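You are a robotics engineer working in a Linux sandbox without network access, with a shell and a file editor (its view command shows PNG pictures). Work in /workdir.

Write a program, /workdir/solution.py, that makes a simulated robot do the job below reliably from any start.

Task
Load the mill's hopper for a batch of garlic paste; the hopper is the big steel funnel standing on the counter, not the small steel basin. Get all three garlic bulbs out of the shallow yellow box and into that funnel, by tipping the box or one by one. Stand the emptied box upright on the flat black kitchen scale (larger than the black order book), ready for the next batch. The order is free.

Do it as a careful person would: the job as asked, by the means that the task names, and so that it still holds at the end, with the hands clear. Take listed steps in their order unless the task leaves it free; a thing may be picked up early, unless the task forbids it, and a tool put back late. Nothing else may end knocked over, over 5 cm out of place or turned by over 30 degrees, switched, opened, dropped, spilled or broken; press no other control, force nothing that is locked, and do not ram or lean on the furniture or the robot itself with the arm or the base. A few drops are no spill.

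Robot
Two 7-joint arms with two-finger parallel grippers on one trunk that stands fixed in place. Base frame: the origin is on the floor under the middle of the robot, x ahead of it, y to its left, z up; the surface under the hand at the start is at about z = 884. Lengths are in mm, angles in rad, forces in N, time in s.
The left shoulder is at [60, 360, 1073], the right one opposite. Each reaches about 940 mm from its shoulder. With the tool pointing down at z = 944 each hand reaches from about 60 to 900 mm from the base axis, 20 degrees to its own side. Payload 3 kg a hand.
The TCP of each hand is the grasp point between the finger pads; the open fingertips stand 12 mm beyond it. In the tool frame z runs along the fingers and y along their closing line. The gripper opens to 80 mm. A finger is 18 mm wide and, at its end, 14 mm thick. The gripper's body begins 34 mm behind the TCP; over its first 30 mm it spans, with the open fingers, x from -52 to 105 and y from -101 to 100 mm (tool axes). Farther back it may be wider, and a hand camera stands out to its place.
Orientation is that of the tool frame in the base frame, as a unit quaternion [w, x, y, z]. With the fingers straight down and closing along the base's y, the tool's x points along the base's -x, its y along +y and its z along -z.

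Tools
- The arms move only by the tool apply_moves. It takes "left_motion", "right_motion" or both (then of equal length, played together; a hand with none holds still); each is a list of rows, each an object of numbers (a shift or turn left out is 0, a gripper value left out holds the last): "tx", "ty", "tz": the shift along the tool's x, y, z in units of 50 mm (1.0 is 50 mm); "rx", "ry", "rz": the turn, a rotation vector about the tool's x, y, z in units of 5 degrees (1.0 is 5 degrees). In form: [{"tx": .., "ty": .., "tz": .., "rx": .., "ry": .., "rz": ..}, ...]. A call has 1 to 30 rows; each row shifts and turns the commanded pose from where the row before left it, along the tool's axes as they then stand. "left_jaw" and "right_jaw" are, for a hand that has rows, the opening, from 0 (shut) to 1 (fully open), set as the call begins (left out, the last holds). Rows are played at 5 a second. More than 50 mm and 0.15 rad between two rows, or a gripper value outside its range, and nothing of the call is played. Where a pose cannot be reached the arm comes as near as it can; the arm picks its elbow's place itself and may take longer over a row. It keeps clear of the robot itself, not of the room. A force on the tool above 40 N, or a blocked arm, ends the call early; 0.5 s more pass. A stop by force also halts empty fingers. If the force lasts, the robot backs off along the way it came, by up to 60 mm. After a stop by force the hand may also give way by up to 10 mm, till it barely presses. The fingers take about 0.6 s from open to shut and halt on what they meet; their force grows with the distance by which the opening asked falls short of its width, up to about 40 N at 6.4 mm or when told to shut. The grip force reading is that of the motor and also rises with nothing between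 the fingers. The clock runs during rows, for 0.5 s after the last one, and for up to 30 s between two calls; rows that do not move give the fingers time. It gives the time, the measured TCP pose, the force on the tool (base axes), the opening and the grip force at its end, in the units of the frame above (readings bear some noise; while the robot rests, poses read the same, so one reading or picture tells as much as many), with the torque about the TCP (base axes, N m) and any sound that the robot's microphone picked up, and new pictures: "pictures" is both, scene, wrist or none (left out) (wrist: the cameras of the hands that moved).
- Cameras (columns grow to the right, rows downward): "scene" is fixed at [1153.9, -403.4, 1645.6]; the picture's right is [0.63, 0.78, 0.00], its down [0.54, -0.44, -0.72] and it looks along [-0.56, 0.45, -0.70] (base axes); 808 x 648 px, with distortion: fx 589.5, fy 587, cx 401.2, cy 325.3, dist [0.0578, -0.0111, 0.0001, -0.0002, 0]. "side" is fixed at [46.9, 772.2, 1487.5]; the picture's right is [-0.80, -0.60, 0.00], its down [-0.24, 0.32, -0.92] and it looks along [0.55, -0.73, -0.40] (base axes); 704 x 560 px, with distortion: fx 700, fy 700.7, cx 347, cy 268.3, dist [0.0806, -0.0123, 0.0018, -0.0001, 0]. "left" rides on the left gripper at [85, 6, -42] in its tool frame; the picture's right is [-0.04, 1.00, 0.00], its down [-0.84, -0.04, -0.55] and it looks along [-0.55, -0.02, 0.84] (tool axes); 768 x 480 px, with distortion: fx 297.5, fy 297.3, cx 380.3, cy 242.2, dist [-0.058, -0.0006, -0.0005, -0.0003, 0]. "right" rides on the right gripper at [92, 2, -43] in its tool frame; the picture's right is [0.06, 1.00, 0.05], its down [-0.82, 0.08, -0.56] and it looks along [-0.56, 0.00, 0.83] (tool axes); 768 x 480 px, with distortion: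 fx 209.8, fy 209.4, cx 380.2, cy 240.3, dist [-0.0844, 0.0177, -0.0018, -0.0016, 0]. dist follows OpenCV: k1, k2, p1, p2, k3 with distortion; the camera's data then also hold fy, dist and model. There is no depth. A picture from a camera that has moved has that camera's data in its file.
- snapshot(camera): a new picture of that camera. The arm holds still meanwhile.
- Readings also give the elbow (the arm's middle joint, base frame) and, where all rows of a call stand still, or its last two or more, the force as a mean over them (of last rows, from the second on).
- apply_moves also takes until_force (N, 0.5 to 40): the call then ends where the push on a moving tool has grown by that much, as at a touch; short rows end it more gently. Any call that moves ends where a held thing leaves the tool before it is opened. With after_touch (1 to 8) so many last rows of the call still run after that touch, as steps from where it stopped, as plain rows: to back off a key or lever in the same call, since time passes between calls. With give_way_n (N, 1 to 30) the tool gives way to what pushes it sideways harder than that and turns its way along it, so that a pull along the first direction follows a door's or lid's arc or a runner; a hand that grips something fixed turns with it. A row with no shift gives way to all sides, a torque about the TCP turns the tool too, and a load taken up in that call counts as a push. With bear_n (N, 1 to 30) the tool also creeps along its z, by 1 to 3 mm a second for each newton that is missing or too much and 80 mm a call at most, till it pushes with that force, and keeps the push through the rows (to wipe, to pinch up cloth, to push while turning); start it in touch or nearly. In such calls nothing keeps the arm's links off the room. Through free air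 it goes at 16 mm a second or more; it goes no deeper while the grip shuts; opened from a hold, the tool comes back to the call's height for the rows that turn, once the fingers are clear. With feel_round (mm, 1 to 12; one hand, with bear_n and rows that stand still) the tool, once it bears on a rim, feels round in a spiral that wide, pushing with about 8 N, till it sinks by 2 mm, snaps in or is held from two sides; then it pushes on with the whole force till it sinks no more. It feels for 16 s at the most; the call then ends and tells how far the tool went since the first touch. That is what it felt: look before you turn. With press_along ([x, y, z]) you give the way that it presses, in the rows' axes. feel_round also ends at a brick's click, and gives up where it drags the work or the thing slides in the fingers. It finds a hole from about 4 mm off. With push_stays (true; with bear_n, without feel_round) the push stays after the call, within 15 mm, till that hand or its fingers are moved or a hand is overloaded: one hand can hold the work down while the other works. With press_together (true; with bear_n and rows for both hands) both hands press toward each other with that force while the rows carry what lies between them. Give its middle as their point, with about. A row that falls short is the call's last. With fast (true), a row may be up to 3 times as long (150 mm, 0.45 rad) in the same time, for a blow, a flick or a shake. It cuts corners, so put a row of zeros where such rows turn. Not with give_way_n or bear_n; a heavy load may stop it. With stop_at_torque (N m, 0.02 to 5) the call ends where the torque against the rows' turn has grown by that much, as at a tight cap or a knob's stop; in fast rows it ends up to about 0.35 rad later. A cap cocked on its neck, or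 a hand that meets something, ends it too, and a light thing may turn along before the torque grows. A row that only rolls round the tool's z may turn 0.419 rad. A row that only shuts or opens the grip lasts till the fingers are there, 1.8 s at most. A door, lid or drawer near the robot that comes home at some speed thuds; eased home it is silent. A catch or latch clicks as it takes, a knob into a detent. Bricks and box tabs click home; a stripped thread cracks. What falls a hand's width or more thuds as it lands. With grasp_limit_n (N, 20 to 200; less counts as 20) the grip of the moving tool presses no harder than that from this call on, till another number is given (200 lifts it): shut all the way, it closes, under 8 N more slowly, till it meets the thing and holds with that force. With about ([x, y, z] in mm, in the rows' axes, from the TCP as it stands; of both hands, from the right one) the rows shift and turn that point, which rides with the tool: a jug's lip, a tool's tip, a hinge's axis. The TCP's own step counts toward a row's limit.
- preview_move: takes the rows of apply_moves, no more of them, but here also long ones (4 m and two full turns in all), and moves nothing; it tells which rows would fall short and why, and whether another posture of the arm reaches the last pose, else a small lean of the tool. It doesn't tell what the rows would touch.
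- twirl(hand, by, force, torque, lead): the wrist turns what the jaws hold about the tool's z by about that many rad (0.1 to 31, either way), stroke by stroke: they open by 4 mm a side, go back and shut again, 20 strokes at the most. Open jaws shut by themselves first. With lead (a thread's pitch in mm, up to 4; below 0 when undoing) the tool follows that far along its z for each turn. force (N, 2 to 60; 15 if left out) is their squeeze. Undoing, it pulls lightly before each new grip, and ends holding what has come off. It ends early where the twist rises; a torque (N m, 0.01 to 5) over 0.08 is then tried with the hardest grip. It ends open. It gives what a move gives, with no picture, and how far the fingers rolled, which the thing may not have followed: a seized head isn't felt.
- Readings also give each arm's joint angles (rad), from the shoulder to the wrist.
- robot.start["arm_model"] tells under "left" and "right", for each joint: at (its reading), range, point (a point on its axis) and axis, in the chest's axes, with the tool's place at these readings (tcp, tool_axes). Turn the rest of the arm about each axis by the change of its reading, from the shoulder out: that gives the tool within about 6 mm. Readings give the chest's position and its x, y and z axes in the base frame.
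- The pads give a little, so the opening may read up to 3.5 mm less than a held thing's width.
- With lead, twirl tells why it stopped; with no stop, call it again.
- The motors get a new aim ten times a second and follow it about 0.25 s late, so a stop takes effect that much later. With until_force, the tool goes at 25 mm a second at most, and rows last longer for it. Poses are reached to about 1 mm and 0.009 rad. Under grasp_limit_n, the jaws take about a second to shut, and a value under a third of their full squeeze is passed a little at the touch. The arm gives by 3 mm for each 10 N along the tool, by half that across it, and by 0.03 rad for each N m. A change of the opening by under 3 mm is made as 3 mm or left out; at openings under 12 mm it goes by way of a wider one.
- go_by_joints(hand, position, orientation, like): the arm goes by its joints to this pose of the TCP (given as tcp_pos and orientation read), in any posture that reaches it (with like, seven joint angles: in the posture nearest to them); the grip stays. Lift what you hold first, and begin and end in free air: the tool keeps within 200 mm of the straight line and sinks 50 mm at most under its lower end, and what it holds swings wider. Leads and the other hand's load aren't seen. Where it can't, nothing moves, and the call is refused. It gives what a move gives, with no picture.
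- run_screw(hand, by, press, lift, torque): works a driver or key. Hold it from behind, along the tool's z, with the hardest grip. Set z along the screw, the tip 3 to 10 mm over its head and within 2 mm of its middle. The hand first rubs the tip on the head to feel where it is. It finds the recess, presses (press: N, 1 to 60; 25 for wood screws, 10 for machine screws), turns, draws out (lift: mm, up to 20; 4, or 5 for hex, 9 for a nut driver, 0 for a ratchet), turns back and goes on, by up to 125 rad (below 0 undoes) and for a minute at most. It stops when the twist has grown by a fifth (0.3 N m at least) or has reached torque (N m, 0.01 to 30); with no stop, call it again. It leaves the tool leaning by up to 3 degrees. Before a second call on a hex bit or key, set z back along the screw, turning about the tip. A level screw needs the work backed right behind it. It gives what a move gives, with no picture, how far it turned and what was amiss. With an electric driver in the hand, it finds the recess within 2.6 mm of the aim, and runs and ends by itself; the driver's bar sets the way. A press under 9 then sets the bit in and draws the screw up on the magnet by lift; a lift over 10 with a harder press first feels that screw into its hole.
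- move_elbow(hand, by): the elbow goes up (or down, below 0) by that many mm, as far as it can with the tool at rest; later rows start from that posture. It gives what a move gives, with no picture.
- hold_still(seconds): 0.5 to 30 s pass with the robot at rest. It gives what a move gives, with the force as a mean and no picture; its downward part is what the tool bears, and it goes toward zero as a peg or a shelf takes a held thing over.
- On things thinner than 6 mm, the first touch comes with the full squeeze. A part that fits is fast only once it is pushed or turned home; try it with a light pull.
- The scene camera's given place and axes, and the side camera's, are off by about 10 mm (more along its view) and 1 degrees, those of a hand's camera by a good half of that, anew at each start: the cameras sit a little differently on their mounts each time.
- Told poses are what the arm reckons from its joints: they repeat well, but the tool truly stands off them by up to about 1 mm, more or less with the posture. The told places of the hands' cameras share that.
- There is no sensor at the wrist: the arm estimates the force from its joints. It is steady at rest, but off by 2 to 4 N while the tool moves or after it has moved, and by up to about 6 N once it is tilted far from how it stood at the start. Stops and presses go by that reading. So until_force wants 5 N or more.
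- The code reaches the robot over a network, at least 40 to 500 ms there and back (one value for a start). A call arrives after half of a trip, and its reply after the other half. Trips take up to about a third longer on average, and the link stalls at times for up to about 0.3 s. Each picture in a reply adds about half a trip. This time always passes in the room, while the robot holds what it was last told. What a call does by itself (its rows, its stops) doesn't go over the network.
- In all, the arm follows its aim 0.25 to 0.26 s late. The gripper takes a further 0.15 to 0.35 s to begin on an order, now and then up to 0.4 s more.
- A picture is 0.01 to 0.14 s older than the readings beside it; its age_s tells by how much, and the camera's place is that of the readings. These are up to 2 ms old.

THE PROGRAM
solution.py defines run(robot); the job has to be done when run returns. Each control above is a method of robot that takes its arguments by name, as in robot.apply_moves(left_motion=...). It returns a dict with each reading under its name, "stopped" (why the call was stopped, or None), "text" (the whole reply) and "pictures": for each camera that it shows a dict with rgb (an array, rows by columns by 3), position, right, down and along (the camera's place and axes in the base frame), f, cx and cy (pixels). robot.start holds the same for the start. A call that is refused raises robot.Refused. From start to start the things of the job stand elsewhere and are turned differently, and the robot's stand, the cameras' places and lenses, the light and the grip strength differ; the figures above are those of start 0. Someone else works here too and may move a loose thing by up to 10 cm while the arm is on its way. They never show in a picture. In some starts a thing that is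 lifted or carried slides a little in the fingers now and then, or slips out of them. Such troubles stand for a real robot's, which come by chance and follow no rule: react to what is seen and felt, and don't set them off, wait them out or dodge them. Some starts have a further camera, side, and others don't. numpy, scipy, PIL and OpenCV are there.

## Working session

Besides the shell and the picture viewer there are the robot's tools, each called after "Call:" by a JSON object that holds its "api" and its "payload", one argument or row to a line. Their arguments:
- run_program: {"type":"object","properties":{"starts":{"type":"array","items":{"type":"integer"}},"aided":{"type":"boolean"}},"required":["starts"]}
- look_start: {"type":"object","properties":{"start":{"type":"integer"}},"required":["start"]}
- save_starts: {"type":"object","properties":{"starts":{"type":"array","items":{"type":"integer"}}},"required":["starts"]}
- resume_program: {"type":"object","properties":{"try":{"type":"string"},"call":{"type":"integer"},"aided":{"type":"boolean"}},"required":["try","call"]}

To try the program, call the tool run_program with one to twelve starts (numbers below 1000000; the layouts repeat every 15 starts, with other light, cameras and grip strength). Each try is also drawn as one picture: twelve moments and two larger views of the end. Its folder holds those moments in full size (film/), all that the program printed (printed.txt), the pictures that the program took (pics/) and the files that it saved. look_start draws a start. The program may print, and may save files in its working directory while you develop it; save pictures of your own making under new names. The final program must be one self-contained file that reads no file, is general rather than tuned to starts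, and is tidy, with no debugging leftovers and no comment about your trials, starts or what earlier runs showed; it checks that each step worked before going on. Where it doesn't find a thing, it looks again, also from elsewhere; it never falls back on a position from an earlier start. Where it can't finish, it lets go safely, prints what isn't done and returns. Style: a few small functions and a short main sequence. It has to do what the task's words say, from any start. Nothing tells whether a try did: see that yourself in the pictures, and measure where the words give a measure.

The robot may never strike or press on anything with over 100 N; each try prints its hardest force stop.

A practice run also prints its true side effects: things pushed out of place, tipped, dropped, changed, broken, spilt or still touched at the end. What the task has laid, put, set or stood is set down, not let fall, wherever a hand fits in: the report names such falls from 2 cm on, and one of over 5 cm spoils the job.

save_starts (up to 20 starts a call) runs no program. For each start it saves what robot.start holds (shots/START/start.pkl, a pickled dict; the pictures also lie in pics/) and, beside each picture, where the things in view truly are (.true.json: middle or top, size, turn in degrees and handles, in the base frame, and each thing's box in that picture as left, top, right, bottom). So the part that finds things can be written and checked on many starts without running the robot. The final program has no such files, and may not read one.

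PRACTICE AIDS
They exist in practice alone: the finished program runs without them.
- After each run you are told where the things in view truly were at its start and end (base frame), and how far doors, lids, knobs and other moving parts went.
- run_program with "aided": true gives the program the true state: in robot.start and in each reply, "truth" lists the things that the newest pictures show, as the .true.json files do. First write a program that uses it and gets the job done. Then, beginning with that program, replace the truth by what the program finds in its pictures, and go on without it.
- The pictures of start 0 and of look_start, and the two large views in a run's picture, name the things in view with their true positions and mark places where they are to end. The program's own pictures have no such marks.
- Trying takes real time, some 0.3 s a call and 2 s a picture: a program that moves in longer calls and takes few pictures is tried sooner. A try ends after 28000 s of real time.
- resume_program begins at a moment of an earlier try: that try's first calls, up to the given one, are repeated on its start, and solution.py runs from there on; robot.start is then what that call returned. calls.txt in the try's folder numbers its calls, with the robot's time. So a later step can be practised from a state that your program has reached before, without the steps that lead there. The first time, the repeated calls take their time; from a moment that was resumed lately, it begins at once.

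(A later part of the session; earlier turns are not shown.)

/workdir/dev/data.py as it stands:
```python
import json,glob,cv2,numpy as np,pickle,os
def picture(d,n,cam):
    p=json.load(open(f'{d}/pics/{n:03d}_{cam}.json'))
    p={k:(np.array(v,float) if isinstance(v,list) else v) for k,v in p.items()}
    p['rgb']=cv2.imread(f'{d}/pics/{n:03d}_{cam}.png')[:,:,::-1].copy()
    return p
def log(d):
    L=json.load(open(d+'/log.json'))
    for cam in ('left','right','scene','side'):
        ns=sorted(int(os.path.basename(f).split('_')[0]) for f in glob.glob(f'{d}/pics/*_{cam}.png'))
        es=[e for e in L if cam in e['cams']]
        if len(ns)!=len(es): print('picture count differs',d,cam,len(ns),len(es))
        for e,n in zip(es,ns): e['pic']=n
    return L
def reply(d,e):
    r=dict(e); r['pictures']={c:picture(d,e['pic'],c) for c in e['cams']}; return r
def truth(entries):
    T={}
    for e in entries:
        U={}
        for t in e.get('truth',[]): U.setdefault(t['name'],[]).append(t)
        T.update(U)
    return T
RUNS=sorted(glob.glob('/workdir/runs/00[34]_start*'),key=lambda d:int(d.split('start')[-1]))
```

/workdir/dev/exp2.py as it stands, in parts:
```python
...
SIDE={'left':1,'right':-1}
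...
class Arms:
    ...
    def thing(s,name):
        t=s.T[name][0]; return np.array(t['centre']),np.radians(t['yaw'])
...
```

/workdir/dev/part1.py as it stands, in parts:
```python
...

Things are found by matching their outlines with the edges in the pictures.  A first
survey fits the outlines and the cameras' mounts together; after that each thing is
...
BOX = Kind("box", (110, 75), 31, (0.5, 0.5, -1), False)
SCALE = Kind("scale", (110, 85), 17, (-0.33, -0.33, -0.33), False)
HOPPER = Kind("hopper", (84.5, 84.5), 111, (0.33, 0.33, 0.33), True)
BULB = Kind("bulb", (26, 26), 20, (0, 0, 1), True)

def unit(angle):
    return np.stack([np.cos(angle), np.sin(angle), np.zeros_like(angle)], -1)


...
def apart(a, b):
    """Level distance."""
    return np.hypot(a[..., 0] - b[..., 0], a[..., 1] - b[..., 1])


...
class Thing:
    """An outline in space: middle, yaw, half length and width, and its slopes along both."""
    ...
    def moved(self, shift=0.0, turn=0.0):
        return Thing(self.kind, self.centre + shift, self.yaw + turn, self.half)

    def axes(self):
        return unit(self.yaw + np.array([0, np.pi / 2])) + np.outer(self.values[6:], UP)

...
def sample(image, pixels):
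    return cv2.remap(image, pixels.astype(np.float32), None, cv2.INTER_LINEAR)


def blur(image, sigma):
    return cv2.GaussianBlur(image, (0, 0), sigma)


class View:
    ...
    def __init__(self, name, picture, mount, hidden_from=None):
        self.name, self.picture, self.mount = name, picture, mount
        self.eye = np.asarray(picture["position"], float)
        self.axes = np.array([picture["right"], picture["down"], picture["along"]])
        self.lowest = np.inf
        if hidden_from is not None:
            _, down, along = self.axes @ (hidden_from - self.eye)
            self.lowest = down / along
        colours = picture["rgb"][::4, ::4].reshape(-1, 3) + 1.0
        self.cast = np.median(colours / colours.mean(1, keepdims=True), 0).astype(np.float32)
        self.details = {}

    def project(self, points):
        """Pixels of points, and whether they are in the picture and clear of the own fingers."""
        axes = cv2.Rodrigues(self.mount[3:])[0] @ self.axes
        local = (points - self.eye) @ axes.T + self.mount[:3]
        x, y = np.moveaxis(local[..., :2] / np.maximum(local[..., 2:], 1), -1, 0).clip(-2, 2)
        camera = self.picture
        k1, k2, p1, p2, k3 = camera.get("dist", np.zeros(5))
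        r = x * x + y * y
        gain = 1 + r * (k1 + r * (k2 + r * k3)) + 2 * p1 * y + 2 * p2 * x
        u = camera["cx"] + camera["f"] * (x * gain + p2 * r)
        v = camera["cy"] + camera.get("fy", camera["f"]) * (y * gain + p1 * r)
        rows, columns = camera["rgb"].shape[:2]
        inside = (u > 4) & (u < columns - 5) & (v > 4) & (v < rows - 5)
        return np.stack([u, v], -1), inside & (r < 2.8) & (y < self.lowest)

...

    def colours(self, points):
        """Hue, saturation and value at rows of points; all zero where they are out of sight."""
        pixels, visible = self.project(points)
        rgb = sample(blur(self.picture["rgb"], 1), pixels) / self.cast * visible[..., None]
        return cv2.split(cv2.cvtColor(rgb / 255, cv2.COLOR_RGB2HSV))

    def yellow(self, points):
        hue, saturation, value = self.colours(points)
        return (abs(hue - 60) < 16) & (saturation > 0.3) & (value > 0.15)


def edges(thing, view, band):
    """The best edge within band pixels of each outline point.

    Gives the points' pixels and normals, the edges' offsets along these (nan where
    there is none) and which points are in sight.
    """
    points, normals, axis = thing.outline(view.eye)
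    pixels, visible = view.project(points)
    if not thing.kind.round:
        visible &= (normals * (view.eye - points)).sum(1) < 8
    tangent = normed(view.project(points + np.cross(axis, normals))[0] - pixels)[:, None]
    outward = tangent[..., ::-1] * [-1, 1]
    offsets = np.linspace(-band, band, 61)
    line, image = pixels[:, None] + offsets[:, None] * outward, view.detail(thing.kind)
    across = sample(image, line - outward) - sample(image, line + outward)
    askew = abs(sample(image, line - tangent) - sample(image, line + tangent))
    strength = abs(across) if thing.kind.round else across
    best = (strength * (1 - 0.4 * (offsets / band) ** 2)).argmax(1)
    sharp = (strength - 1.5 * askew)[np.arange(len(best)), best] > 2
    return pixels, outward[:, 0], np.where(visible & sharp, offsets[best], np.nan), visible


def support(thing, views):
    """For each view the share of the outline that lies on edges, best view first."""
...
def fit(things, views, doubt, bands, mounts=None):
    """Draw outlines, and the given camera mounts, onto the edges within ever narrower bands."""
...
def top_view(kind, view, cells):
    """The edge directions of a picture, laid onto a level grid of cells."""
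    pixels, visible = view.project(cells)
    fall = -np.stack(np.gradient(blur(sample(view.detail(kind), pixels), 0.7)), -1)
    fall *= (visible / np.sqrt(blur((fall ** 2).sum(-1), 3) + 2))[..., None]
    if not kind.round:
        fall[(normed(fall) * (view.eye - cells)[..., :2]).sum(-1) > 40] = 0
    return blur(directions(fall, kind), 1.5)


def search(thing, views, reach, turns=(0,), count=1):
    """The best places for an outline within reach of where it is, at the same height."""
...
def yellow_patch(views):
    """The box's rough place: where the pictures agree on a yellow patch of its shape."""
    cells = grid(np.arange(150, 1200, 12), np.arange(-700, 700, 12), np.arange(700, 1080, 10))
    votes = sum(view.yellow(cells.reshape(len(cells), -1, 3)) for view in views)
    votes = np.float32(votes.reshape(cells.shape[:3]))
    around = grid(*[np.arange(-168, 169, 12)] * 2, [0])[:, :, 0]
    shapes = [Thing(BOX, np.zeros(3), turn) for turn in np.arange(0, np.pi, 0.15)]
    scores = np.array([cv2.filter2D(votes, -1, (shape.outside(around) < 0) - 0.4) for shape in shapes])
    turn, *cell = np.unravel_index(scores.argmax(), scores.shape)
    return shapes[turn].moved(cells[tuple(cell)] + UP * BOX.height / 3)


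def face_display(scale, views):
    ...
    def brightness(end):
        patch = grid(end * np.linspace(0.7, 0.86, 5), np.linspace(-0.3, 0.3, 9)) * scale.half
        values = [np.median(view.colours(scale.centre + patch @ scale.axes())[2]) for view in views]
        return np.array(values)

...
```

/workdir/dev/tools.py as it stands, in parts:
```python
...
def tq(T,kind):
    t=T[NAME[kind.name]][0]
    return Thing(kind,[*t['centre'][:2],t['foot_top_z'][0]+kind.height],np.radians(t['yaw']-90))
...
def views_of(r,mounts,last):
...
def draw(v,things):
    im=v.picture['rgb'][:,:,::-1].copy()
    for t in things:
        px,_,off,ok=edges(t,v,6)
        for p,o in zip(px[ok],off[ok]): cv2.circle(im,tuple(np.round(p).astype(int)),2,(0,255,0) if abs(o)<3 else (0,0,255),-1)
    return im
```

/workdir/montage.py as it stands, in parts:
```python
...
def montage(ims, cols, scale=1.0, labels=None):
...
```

```bash
cd /workdir/dev && cat > t9.py <<'E'
from tools import *
cal=pickle.load(open('cal.pkl','rb')); rng=np.random.default_rng(0)
fs=[]
for d in RUNS:
    L=log(d); mounts,vals=cal[d]; last={}; th=[Thing(k,v[:3],v[3],v[4:6]) for k,v in zip((BOX,SCALE,HOPPER),vals)]
    dz=th[0].centre[2]-tq(truth(L[:8]),BOX).centre[2]
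    out=[];W=[]
    for i,e in enumerate(L[:11]):
        last.update({k:v for k,v in e.items() if k.startswith(('left_','right_'))})
        if not e['cams'] or i<6: continue
        V=views_of(reply(d,e),mounts,last); T=truth(L[:i+1])
        for v in V:
            if v.name=='scene': scene=v
            if v.name in SIDE: fs.append((round(v.picture['f']),v.picture['rgb'].shape[0]))
        if i in (8,9): W+=V
    for views in (W[:1],W[:1]+[scene],W+[scene],[scene]):
        b=th[0].moved(UP*rng.choice([-18,18])); fit([b],views,[30,30,10,.3,1e-3,1e-3,.05,.05],(20,8,4))
        t=tq(T,BOX); s=np.sign(-b.axes()[1][0]); s2=np.sign(-t.axes()[1][0])
        out.append(f"{b.centre+s*75*b.axes()[1]-t.centre-s2*75*t.axes()[1]} {b.values[6:]*100}")
    print(d[-7:],round(dz,1),*out)
print(sorted(set(fs)))
E
time python t9.py
```

```text
_start1 1.6 [-0.1 -1.4  1.7] [0.2 0.5] [-0.3 -1.3  1.6] [0.  0.5] [-0.  -1.3  1.8] [0.1 0.7] [ 11.4 -19.1 -11.8] [-1.   0.1]
_start2 1.7 [-0.4 -1.   1.2] [ 1. -1.] [-0.4 -1.   0.4] [ 1.5 -1.3] [-0.7 -0.9  0.5] [ 1.3 -1.2] [ -9.6 -11.2 -14.6] [-0.3  0.2]
_start3 1.2 [  5.1 -12.2 -15.2] [0.  0.6] [-6.2 11.8 18. ] [0.3 0. ] [-0.1 -1.9 -0.1] [ 1.  -0.2] [-6.3 11.9 17.6] [ 0.1 -0.5]
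_start4 -1.6 [-1.  -1.7 -2.8] [-0.6 -1.4] [-1.  -1.9 -3.1] [ 0.2 -1.5] [-1.3 -1.8 -3.4] [ 0.2 -1.9] [15.2  9.9 13.7] [-0.  -0.3]
_start5 -0.1 [ 0.6  0.2 -0.9] [-0.3 -0.7] [ 0.2  0.1 -0.7] [-0.6 -0.9] [ 0.3 -0.2 -0.8] [-0.3 -1. ] [ 0.  -2.4  0.4] [ 0.5 -0.4]
_start6 0.5 [-1.8 -0.2  0.6] [-0.  -1.7] [-1.8 -0.3 -0.2] [ 0.7 -2.1] [-2.  -0.4  0.2] [ 0.9 -0.9] [-15.4  -7.9 -15.5] [-0.3  0.1]
_start7 2.9 [0.4 0.9 3.2] [-0.1 -0.1] [ 0.2 -0.9  3.5] [ 0.7 -0. ] [-0.2 -0.7  3.1] [ 0.6 -0.5] [-13.7  -5.2 -13.6] [0.3 0.1]
_start8 -3.2 [-0.5  1.1 -2.2] [-0.8 -0.2] [-0.5  1.2 -1.9] [-1.2  0. ] [-0.6  1.  -2. ] [-1.   0.4] [ -2.8  15.6 -19.3] [0.5 0.3]
_start9 -1.9 [-0.9 -0.3 -2.7] [-0.4 -1.3] [-0.7 -0.1 -2.2] [-0.5 -0.8] [-0.9 -0.2 -2.6] [-0.5 -1.4] [  1.  -19.4  12.9] [-0.7 -0.4]
start10 -0.3 [-0.1 -0.5 -0.2] [-0.7  0.4] [-0.3 -0.6  0.6] [-0.9  0.8] [-0.5 -0.7 -0.2] [-0.4 -0.2] [-11.3  10.1 -16.9] [ 0.2 -0.3]
start11 1.3 [ -7.5 -17.1 -15. ] [-0.3 -0.9] [ -7.6 -17.1 -15.1] [-0.3 -1.1] [-0.6  0.2  1.3] [-0.3  0.1] [ -7.5 -17.1 -15. ] [-0.3 -0.9]
start12 1.7 [-0.2  1.6  2.9] [0.5 0.6] [-0.3  1.5  3.8] [0.9 1. ] [0.1 1.5 2.8] [-0.7  1.6] [ 5.8 10.  18.9] [0.1 0. ]
start13 0.1 [-0.3  0.3 -0.8] [ 0.6 -0. ] [-0.3  0.4  0.5] [0.  0.7] [-0.3  0.3  0.5] [-0.1  0.5] [ -7.8 -10.8 -16.6] [-0.2  0.2]
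start14 2.5 [-1.5  0.8  3.1] [-0.7 -0.9] [-1.5  0.6  1.2] [-0.1 -2.1] [-1.5  0.6  1.4] [ 0.  -1.6] [14.  10.3 18.3] [0.2 0. ]
start15 0.4 [-0.9  0.6 -1.7] [ 0.5 -1.4] [-0.8  1.   0.2] [-0.4 -0.2] [-0.8  0.9  0.4] [-0.1  0.1] [-13.3  19.   13.8] [ 0.1 -0.6]
start18 2.7 [ 18.3 -14.7  16.5] [0.3 0.1] [ 18.2 -14.5  16.5] [0.3 0.1] [ 0.7 -0.4  3.2] [0.3 1.9] [-17.4  12.7 -10.9] [0.5 0.5]
[(186, 480), (188, 480), (207, 480), (208, 480), (212, 480), (216, 480), (218, 480), (220, 480), (221, 480), (223, 480), (224, 480), (227, 480), (244, 480), (247, 480), (250, 480), (252, 480), (260, 480), (263, 480), (264, 480), (267, 480), (273, 480), (279, 480), (285, 480), (300, 480), (325, 480), (345, 480)]
real	0m8.502s
user	0m8.397s
sys	0m0.160s
```

```bash
cd /workdir/dev && python - <<'E'
from tools import *
for d in RUNS:
    L=log(d); z0=truth(L[:8])['yellow food box'][0]['foot_top_z'][0]; o=[]
    for e in L:
        if 'move_box' in e['where'] and e['call']=='apply_moves':
            h=[h for h in SIDE if h+'_motion' in e['kw']][0]
            if e[h+'_opening']<10:
                t=[t for t in e.get('truth',[]) if t['name']=='yellow food box']
                if t and e['cams']: o.append(f"carry z {e[h+'_tcp_pos'][2]-z0:.0f} foot/top {np.array(t[0]['foot_top_z'])-z0} tilt {t[0].get('tilt')} F {e[h+'_gripper_force']}")
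                if e['kw'].get('until_force')==6: o.append(f"down {e[h+'_tcp_pos'][2]-z0:.1f} {e[h+'_contact_force']}")
    T=truth(L); hc=tq(T,HOPPER).centre
    print(d[-7:],*o,[(round(float(apart(np.array(b['centre']),hc))),b['centre'][2]-z0) for b in T['garlic bulb']])
print(T['garlic bulb'][0]); print(L[-8]['text'])
E
```

```text
_start1 carry z 58 foot/top [32. 63.] tilt 0 F 28.9 down 43.5 [0.7, 0.9, 1.9] [(10, 30.0), (33, 67.0), (30, 53.0)]
_start2 carry z 58 foot/top [28. 63.] tilt 1 F 29.9 down 44.9 [0.2, -0.3, -0.3] [(29, 74.0), (10, 30.0), (29, 54.0)]
_start3 carry z 58 foot/top [31. 63.] tilt 0 F 26.1 down 44.8 [-0.9, 0.8, 0.2] [(32, 69.0), (9, 30.0), (29, 54.0)]
_start4 carry z 58 foot/top [30. 62.] tilt 1 F 36.7 down 44.0 [0.7, 0.0, -1.1] [(29, 75.0), (30, 54.0)]
_start5 carry z 58 foot/top [31. 64.] tilt 1 F 22.9 down 44.2 [-0.6, 0.0, -0.8] [(31, 73.0), (29, 55.0)]
_start6 carry z 56 foot/top [18. 50.] tilt 0 F 25.0 down 55.9 [-0.1, -0.1, 1.4] [(35, 67.0), (10, 30.0), (28, 55.0)]
_start7 carry z 58 foot/top [29. 63.] tilt 1 F 30.7 down 44.3 [-0.1, -0.5, 0.1] [(34, 66.0), (29, 58.0)]
_start8 carry z 59 foot/top [18. 54.] tilt 2 F 22.1 down 54.2 [0.6, -0.2, -0.6] [(30, 81.0), (9, 30.0), (27, 55.0)]
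_start9 carry z 58 foot/top [ 0. 31.] tilt 0 F 25.3 carry z 59 foot/top [29. 64.] tilt 1 F 32.1 down 44.0 [-0.1, -2.4, 0.4] [(32, 75.0), (28, 54.0)]
start10 carry z 56 foot/top [28. 61.] tilt 1 F 43.8 down 44.8 [-0.5, 2.0, -2.9] [(30, 77.0), (28, 54.0), (7, 30.0)]
start11 carry z 58 foot/top [31. 64.] tilt 1 F 36.9 down 44.2 [-0.5, -0.3, -2.6] [(398, 48.0), (467, 48.0), (433, 48.0)]
start12 carry z 57 foot/top [29. 62.] tilt 1 F 38.9 down 44.6 [0.1, 0.0, -3.9] [(31, 67.0), (9, 30.0), (30, 53.0)]
start13 carry z 58 foot/top [29. 63.] tilt 1 F 34.1 down 45.4 [-1.4, 1.2, 0.2] [(8, 30.0), (30, 77.0), (28, 54.0)]
start14 carry z 58 foot/top [29. 63.] tilt 1 F 34.8 down 44.3 [-2.0, -0.6, -0.4] [(29, 70.0), (11, 30.0), (31, 52.0)]
start15 carry z 58 foot/top [29. 63.] tilt 1 F 40.5 down 44.9 [-1.0, 0.0, -0.1] [(33, 75.0), (8, 30.0), (27, 55.0)]
start18 carry z 58 foot/top [30. 64.] tilt 1 F 27.1 down 45.0 [-0.5, 0.5, 1.1] [(451, 48.0), (303, 48.0), (382, 48.0)]
{'name': 'garlic bulb', 'centre': [866.0, 136.0, 924.0], 'size': [56.0, 56.0, 51.0], 'yaw': 51.0, 'tilt': 0, 'foot_top_z': [898.0, 950.0]}
time_s: 93.4
left_tcp_pos: [765.7, 129.1, 921.0]
left_orientation: [0.0, 0.904, 0.428, 0.003]
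left_contact_force: [-0.5, 0.5, 1.1]
left_ft_torque: [-0.03, -0.01, 0.11]
left_opening: 2.8
left_gripper_force: 26.9
left_joint angles: [0.103, 0.789, 0.302, 1.312, -0.246, 1.072, -1.819]
left_elbow: [336.0, 306.9, 1240.0]
right_tcp_pos: [290.2, -471.5, 1122.5]
right_orientation: [0.002, -0.567, 0.824, 0.003]
right_contact_force: [0.6, -1.9, 0.1]
right_ft_torque: [0.15, 0.2, -0.09]
right_opening: 80.0
right_gripper_force: 0.1
right_joint angles: [-0.199, -1.031, -0.192, 2.742, -0.159, 1.426, -1.478]
right_elbow: [-168.0, -329.9, 1305.0]
left joints allow a turn about the tool's z of: [1.92, -4.189]
chest position: [-0.1, 0.1, 1073.2]
chest axes: [[1.0, 0.0, 0.0], [0.0, 1.0, 0.0], [0.0, 0.0, 1.0]]
stopped in row 7 (left hand): the force on the tool changed by as much as was asked; the commanded pose now lies on the row's line, as far along as the tool got
```

```bash
cd /workdir/dev && python - <<'E'
s=open('part1.py').read()
a=s.index('        colours = picture["rgb"][::4'); b=s.index('    def project')
s=s[:a]+'''        colours = picture["rgb"][::4, ::4].reshape(-1, 3) + 1.0
        self.cast = np.median(colours / colours.mean(1, keepdims=True), 0).astype(np.float32)
        hsv = cv2.cvtColor(blur(picture["rgb"], 1) / self.cast / 255, cv2.COLOR_RGB2HSV)
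        self.yellow = cv2.inRange(hsv, (44, 0.3, 0.15), (76, 1, 2))
        self.details = {}

'''+s[b:]
a=s.index('    def colours(self'); b=s.index('def edges')
s=s[:a]+'''    def read(self, image, points):
        """An image's values at rows of points; zero where these are out of sight."""
        pixels, visible = self.project(points)
        return sample(image, pixels) * visible

    def sight(self, kind, points):
        """Like project, but the box may hide the scale."""
        pixels, visible = self.project(points)
        if kind is SCALE:
            hidden = sample(cv2.dilate(self.yellow, np.ones((9, 9))), pixels.reshape(len(pixels), -1, 2))
            visible &= hidden.reshape(visible.shape) == 0
        return pixels, visible


'''+s[b:]
s=s.replace("    pixels, visible = view.project(points)\n    if not thing.kind.round","    pixels, visible = view.sight(thing.kind, points)\n    if not thing.kind.round")
s=s.replace("pixels, visible = view.project(cells)","pixels, visible = view.sight(kind, cells)")
s=s.replace("view.yellow(cells.reshape(len(cells), -1, 3)) for","view.read(view.yellow, cells.reshape(len(cells), -1, 3)) / 255 for")
s=s.replace("np.median(view.colours(scale.centre + patch @ scale.axes())[2])",'np.median(view.read(view.picture["rgb"][..., 1], scale.centre + patch @ scale.axes()))')
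s=s.replace('(26, 26), 20,','(26, 26), 15,')
open('part1.py','w').write(s)
E
cat > t10.py <<'E'
from tools import *
cal=pickle.load(open('cal.pkl','rb')); rng=np.random.default_rng(0); np.set_printoptions(precision=2)
ims=[]
D=[30,30,1e-3,.3,1e-3,1e-3,1e-4,1e-4]
for d in RUNS:
    L=log(d); mounts,vals=cal[d]; last={}; th=[Thing(k,v[:3],v[3],v[4:6]) for k,v in zip((BOX,SCALE,HOPPER),vals)]
    for i,e in enumerate(L):
        last.update({k:v for k,v in e.items() if k.startswith(('left_','right_'))})
        if 'move_box' in e['where'] and e['kw'].get('pictures')=='both' and not e['stopped']:
            V=views_of(reply(d,e),mounts,last); held=min(e['left_opening'],e['right_opening'])<10
            sup=lambda t:np.array([support(t,[v])[0] for v in V])
            G=search(th[1],V,140,np.arange(-.8,.81,.1),4)
            for g in G: fit([g],V,D,(10,4))
            near=[k for k,g in enumerate(G) if apart(g.centre,th[1].centre)<10]
            far=[sup(g) for g in G if apart(g.centre,th[1].centre)>10]
            wrong=[]
            for k in range(8):
                g=th[1].moved(unit(k*np.pi/4)*rng.uniform(25,100)); fit([g],V,D,(10,4)); wrong.append(sup(g))
            o=th[1].moved(); fit([o],V,D,(10,4))
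            print(d[-7:],'held' if held else 'free',sup(o),(o.centre-th[1].centre)[:2],near,'best false',max(far,key=sum),'stale',max(wrong,key=sum))
            if held and len(ims)<12: ims+=[draw(v,[th[1]]) for v in V]
cv2.imwrite('../v/held.png',montage(ims,4,0.5))
E
time python t10.py
```

```text
_start1 held [0.04 0.5 ] [1.51 2.01] [3] best false [0.07 0.4 ] stale [0.   0.38]
_start1 free [0.   0.48] [0.96 2.65] [] best false [0.   0.32] stale [0.  0.4]
_start2 held [0.15 0.18] [0. 0.] [] best false [0.3 0. ] stale [0.04 0.07]
_start2 free [0.   0.51] [-4.57 -5.67] [0] best false [0.   0.37] stale [0.06 0.16]
_start3 held [0.1 0.5] [-0.02  1.12] [] best false [0.38 0.  ] stale [0.19 0.  ]
_start3 free [0.11 0.63] [-2.07 -1.71] [2] best false [0.32 0.17] stale [0.04 0.39]
_start4 held [0.39 0.33] [-11.11  -1.12] [0] best false [0.33 0.  ] stale [0.36 0.32]
_start4 free [0.5  0.48] [ 2.   -1.71] [0] best false [0.3 0.5] stale [0.32 0.35]
_start5 held [0.12 0.38] [1.39 2.03] [] best false [0.28 0.41] stale [0.11 0.12]
_start5 free [0.   0.59] [-1.37 -3.45] [0] best false [0.42 0.22] stale [0.   0.38]
_start6 held [0.06 0.42] [-0.63  0.33] [] best false [0.41 0.  ] stale [0.33 0.  ]
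_start6 free [0.14 0.47] [-0.55  0.64] [] best false [0.38 0.34] stale [0.38 0.27]
_start7 held [0.06 0.43] [-0.47  0.51] [] best false [0.44 0.04] stale [0.09 0.35]
_start7 free [0.08 0.48] [-0.41  0.3 ] [] best false [0.5  0.15] stale [0.36 0.36]
_start8 held [0.3  0.41] [-0.27  2.  ] [0] best false [0.47 0.  ] stale [0.32 0.  ]
_start8 free [0.54 0.48] [-0.14 -0.02] [0] best false [0.37 0.33] stale [0.07 0.05]
_start9 free [0.71 0.76] [-0.72 -0.17] [0] best false [0.5  0.53] stale [0.44 0.54]
_start9 held [0.32 0.38] [-0.13  0.4 ] [1] best false [0.46 0.  ] stale [0.15 0.37]
_start9 free [0.5 0.5] [0.23 0.11] [0] best false [0.48 0.28] stale [0.48 0.43]
start10 held [0.32 0.4 ] [ 19.68 -19.21] [] best false [0.32 0.4 ] stale [0.32 0.4 ]
start10 free [0.52 0.65] [-1.17  0.91] [0] best false [0.44 0.37] stale [0.3  0.35]
start11 held [0.03 0.37] [-0.09  0.26] [] best false [0.32 0.  ] stale [0.12 0.12]
start11 free [0.41 0.56] [-3.87  0.95] [] best false [0.38 0.62] stale [0.15 0.07]
start12 held [0.35 0.35] [-0.51 -2.35] [0] best false [0.3 0. ] stale [0.   0.32]
start12 free [0.52 0.59] [ 0.28 -0.44] [0] best false [0.43 0.3 ] stale [0.39 0.39]
start13 held [0.31 0.42] [ 0.85 -2.09] [] best false [0.44 0.05] stale [0.38 0.41]
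start13 free [0.5  0.45] [ 0.6 -0.7] [] best false [0.42 0.46] stale [0.46 0.42]
start14 held [0.2  0.33] [-0.18  1.1 ] [] best false [0.29 0.06] stale [0.13 0.  ]
start14 free [0.14 0.61] [-2.96 -0.82] [0] best false [0.39 0.  ] stale [0.05 0.32]
start15 held [0.3  0.32] [-0.25 -2.12] [0] best false [0.24 0.24] stale [0.29 0.27]
start15 free [0.34 0.53] [-0.51  1.08] [0] best false [0.21 0.39] stale [0.21 0.17]
start18 held [0.   0.43] [0.79 2.15] [3] best false [0.35 0.05] stale [0.19 0.06]
start18 free [0.   0.58] [-0.22  1.72] [0] best false [0.15 0.1 ] stale [0.   0.41]
real	0m28.909s
user	0m28.615s
sys	0m0.376s
```

View /workdir/v/held.png

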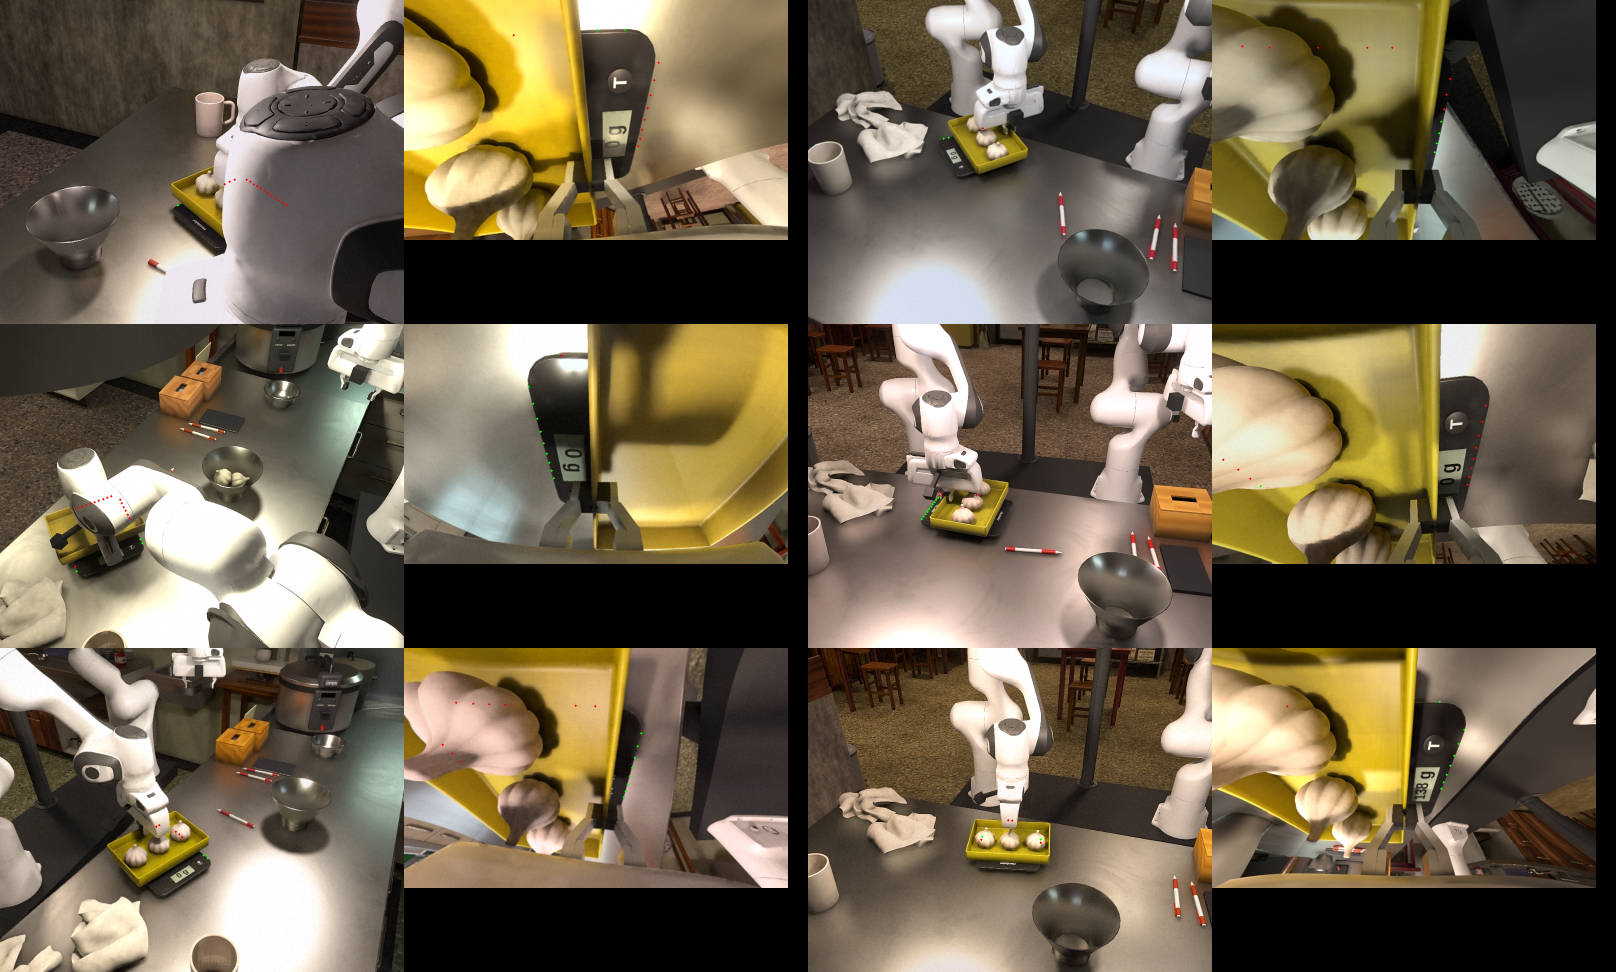

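```bash
cd /workdir && python - <<'E'
import pickle,numpy as np
np.set_printoptions(suppress=True,precision=1,linewidth=200)
for i in range(20):
    s=pickle.load(open(f'shots/{i}/start.pkl','rb'))
    print(i,s['chest position'],s['left_tcp_pos'],s['right_tcp_pos'],s['left_orientation'],s['right_orientation'],list(s['pictures']),np.array(s['pictures']['scene']['position']))
print(s['arm_model']['left'])
print({k:type(v) for k,v in s['pictures']['left'].items()})
E
```

```text
0 [0.1, 0.1, 1073.0] [466.8, 131.7, 1303.7] [433.9, -219.2, 1314.2] [0.0, 0.0, 1.0, 0.0] [-0.001, 0.0, 1.0, 0.0] ['scene', 'right', 'left', 'side'] [1153.9 -403.4 1645.6]
1 [-0.0, -0.0, 1073.0] [572.0, 178.8, 1210.1] [411.1, -256.7, 1281.6] [0.0, 0.001, 1.0, 0.001] [0.0, -0.001, 1.0, 0.0] ['scene', 'right', 'left', 'side'] [ 256.2  701.8 1527.3]
2 [-0.1, 0.0, 1073.1] [580.8, 265.0, 1220.9] [490.3, -185.7, 1212.4] [0.001, -0.001, 1.0, 0.0] [0.0, 0.0, 1.0, 0.0] ['scene', 'right', 'left', 'side'] [1161.5  432.3 1655.3]
3 [0.1, -0.0, 1073.1] [372.5, 172.0, 1301.8] [586.1, -167.5, 1281.9] [0.0, 0.001, 1.0, 0.0] [0.0, 0.001, 1.0, 0.0] ['scene', 'right', 'left', 'side'] [ 341.7  515.  1682.2]
4 [0.1, -0.1, 1072.9] [573.1, 169.3, 1206.3] [376.9, -164.3, 1307.7] [0.0, 0.0, 1.0, 0.0] [0.001, 0.0, 1.0, 0.002] ['scene', 'right', 'left', 'side'] [1338.8  232.1 1547.1]
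5 [-0.2, 0.2, 1073.0] [476.9, 89.9, 1268.8] [393.7, -284.2, 1286.3] [0.0, 0.0, 1.0, -0.002] [0.0, 0.0, 1.0, 0.0] ['scene', 'right', 'left', 'side'] [ 838.5 -780.7 1547.2]
6 [0.1, 0.0, 1072.9] [603.4, 178.9, 1214.2] [435.7, -213.7, 1297.8] [0.0, 0.0, 1.0, 0.0] [0.0, 0.0, 1.0, 0.0] ['scene', 'right', 'left', 'side'] [1332.2  122.  1572.2]
7 [-0.0, 0.0, 1073.1] [521.9, 225.1, 1305.4] [434.8, -214.7, 1306.9] [0.002, 0.0, 1.0, 0.0] [0.001, -0.001, 1.0, 0.0] ['scene', 'right', 'left', 'side'] [1560.7   88.6 1872.5]
8 [-0.0, -0.1, 1073.0] [447.3, 190.2, 1263.1] [461.1, -248.2, 1209.6] [0.0, -0.001, 1.0, 0.0] [-0.001, 0.0, 1.0, -0.001] ['scene', 'right', 'left', 'side'] [ 822.  -648.8 1602. ]
9 [-0.0, -0.1, 1072.9] [634.7, 212.9, 1238.8] [454.9, -251.4, 1234.8] [0.0, 0.0, 1.0, 0.0] [0.0, 0.0, 1.0, 0.0] ['scene', 'right', 'left', 'side'] [  920.8 -1077.8  1689.5]
10 [0.1, 0.2, 1073.0] [601.1, 153.9, 1209.8] [475.5, -278.4, 1303.2] [0.0, 0.0, 1.0, 0.0] [-0.002, -0.001, 1.0, -0.001] ['scene', 'right', 'left', 'side'] [1301.8 -691.4 1833.4]
11 [-0.0, 0.0, 1073.1] [309.6, 130.0, 1300.7] [500.9, -155.6, 1273.1] [0.0, 0.0, 1.0, -0.001] [0.0, 0.0, 1.0, 0.0] ['scene', 'right', 'left', 'side'] [ 663.7  694.5 1563.6]
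12 [0.2, -0.1, 1073.2] [478.8, 204.6, 1212.3] [396.4, -106.8, 1277.2] [0.0, 0.001, 1.0, 0.0] [0.0, 0.0, 1.0, 0.0] ['scene', 'right', 'left', 'side'] [1009.4  348.8 1778.7]
13 [-0.1, 0.0, 1073.1] [598.3, 154.0, 1209.7] [597.6, -339.6, 1227.6] [0.0, 0.0, 1.0, 0.0] [0.0, 0.0, 1.0, 0.001] ['scene', 'right', 'left', 'side'] [1102.3  268.6 1725.1]
14 [-0.1, 0.0, 1073.0] [461.8, 148.2, 1320.5] [578.1, -324.2, 1223.0] [0.0, 0.0, 1.0, 0.0] [0.001, 0.001, 1.0, 0.0] ['scene', 'right', 'left', 'side'] [1266.  159. 1566.]
15 [0.1, -0.1, 1073.0] [464.8, 139.7, 1277.7] [529.1, -201.7, 1252.2] [0.0, 0.0, 1.0, 0.0] [0.0, 0.0, 1.0, 0.0] ['scene', 'right', 'left', 'side'] [ 234.   776.5 1654.5]
16 [0.1, 0.0, 1073.0] [574.8, 177.0, 1219.9] [503.8, -237.7, 1216.6] [0.0, -0.001, 1.0, 0.0] [0.0, -0.001, 1.0, 0.0] ['scene', 'right', 'left', 'side'] [1251.7 -246.  1577.4]
17 [0.1, -0.1, 1073.0] [498.3, 298.3, 1244.5] [395.3, -110.9, 1292.7] [0.0, 0.0, 1.0, 0.0] [0.0, 0.0, 1.0, 0.0] ['scene', 'right', 'left', 'side'] [1178.9  -34.1 1698.6]
18 [-0.1, 0.1, 1073.2] [557.1, 321.7, 1199.3] [437.8, -209.8, 1298.0] [0.0, 0.0, 1.0, 0.0] [0.0, 0.0, 1.0, -0.001] ['scene', 'right', 'left', 'side'] [1217.5 -413.4 1498.4]
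19 [0.1, 0.0, 1072.8] [592.6, 171.9, 1244.3] [428.8, -227.0, 1277.7] [0.0, 0.0, 1.0, 0.0] [0.0, -0.001, 1.0, 0.0] ['scene', 'right', 'left', 'side'] [1210.6  178.  1719.9]
{'at': [0.25866, 0.02234, 0.08255, 1.59541, -0.00192, 1.5242, 0.34139], 'range': [[-2.86234, 2.86234], [-1.72788, 1.72788], [-2.86234, 2.86234], [0.10472, 3.03687], [-2.86234, 2.86234], [-0.57596, 3.12414], [-3.64774, 2.07694]], 'point': [[60.0, 360.0, 0.0], [60.0, 360.0, 0.0], [66.8, 358.2, 315.9], [144.6, 330.6, 314.1], [509.7, 201.0, 378.5], [509.7, 201.0, 378.5], [592.6, 171.6, 271.5]], 'axis': [[0.0, 0.0, -1.0], [0.2558, 0.9667, 0.0], [-0.0216, 0.0057, -0.9998], [0.3347, 0.9423, -0.0018], [-0.9413, 0.3344, 0.0469], [0.3348, 0.9423, 0.0001], [0.0002, -0.0002, 1.0]], 'slides': [False, False, False, False, False, False, False], 'tcp': [592.6, 171.6, 171.5], 'tool_axes': [[-1.0, -0.0001, 0.0002], [-0.0001, 1.0, 0.0002], [-0.0002, 0.0002, -1.0]]}
{'position': <class 'numpy.ndarray'>, 'right': <class 'numpy.ndarray'>, 'down': <class 'numpy.ndarray'>, 'along': <class 'numpy.ndarray'>, 'f': <class 'float'>, 'cx': <class 'float'>, 'cy': <class 'float'>, 'fy': <class 'float'>, 'dist': <class 'numpy.ndarray'>, 'model': <class 'str'>, 'age_s': <class 'float'>, 'rgb': <class 'numpy.ndarray'>}
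```

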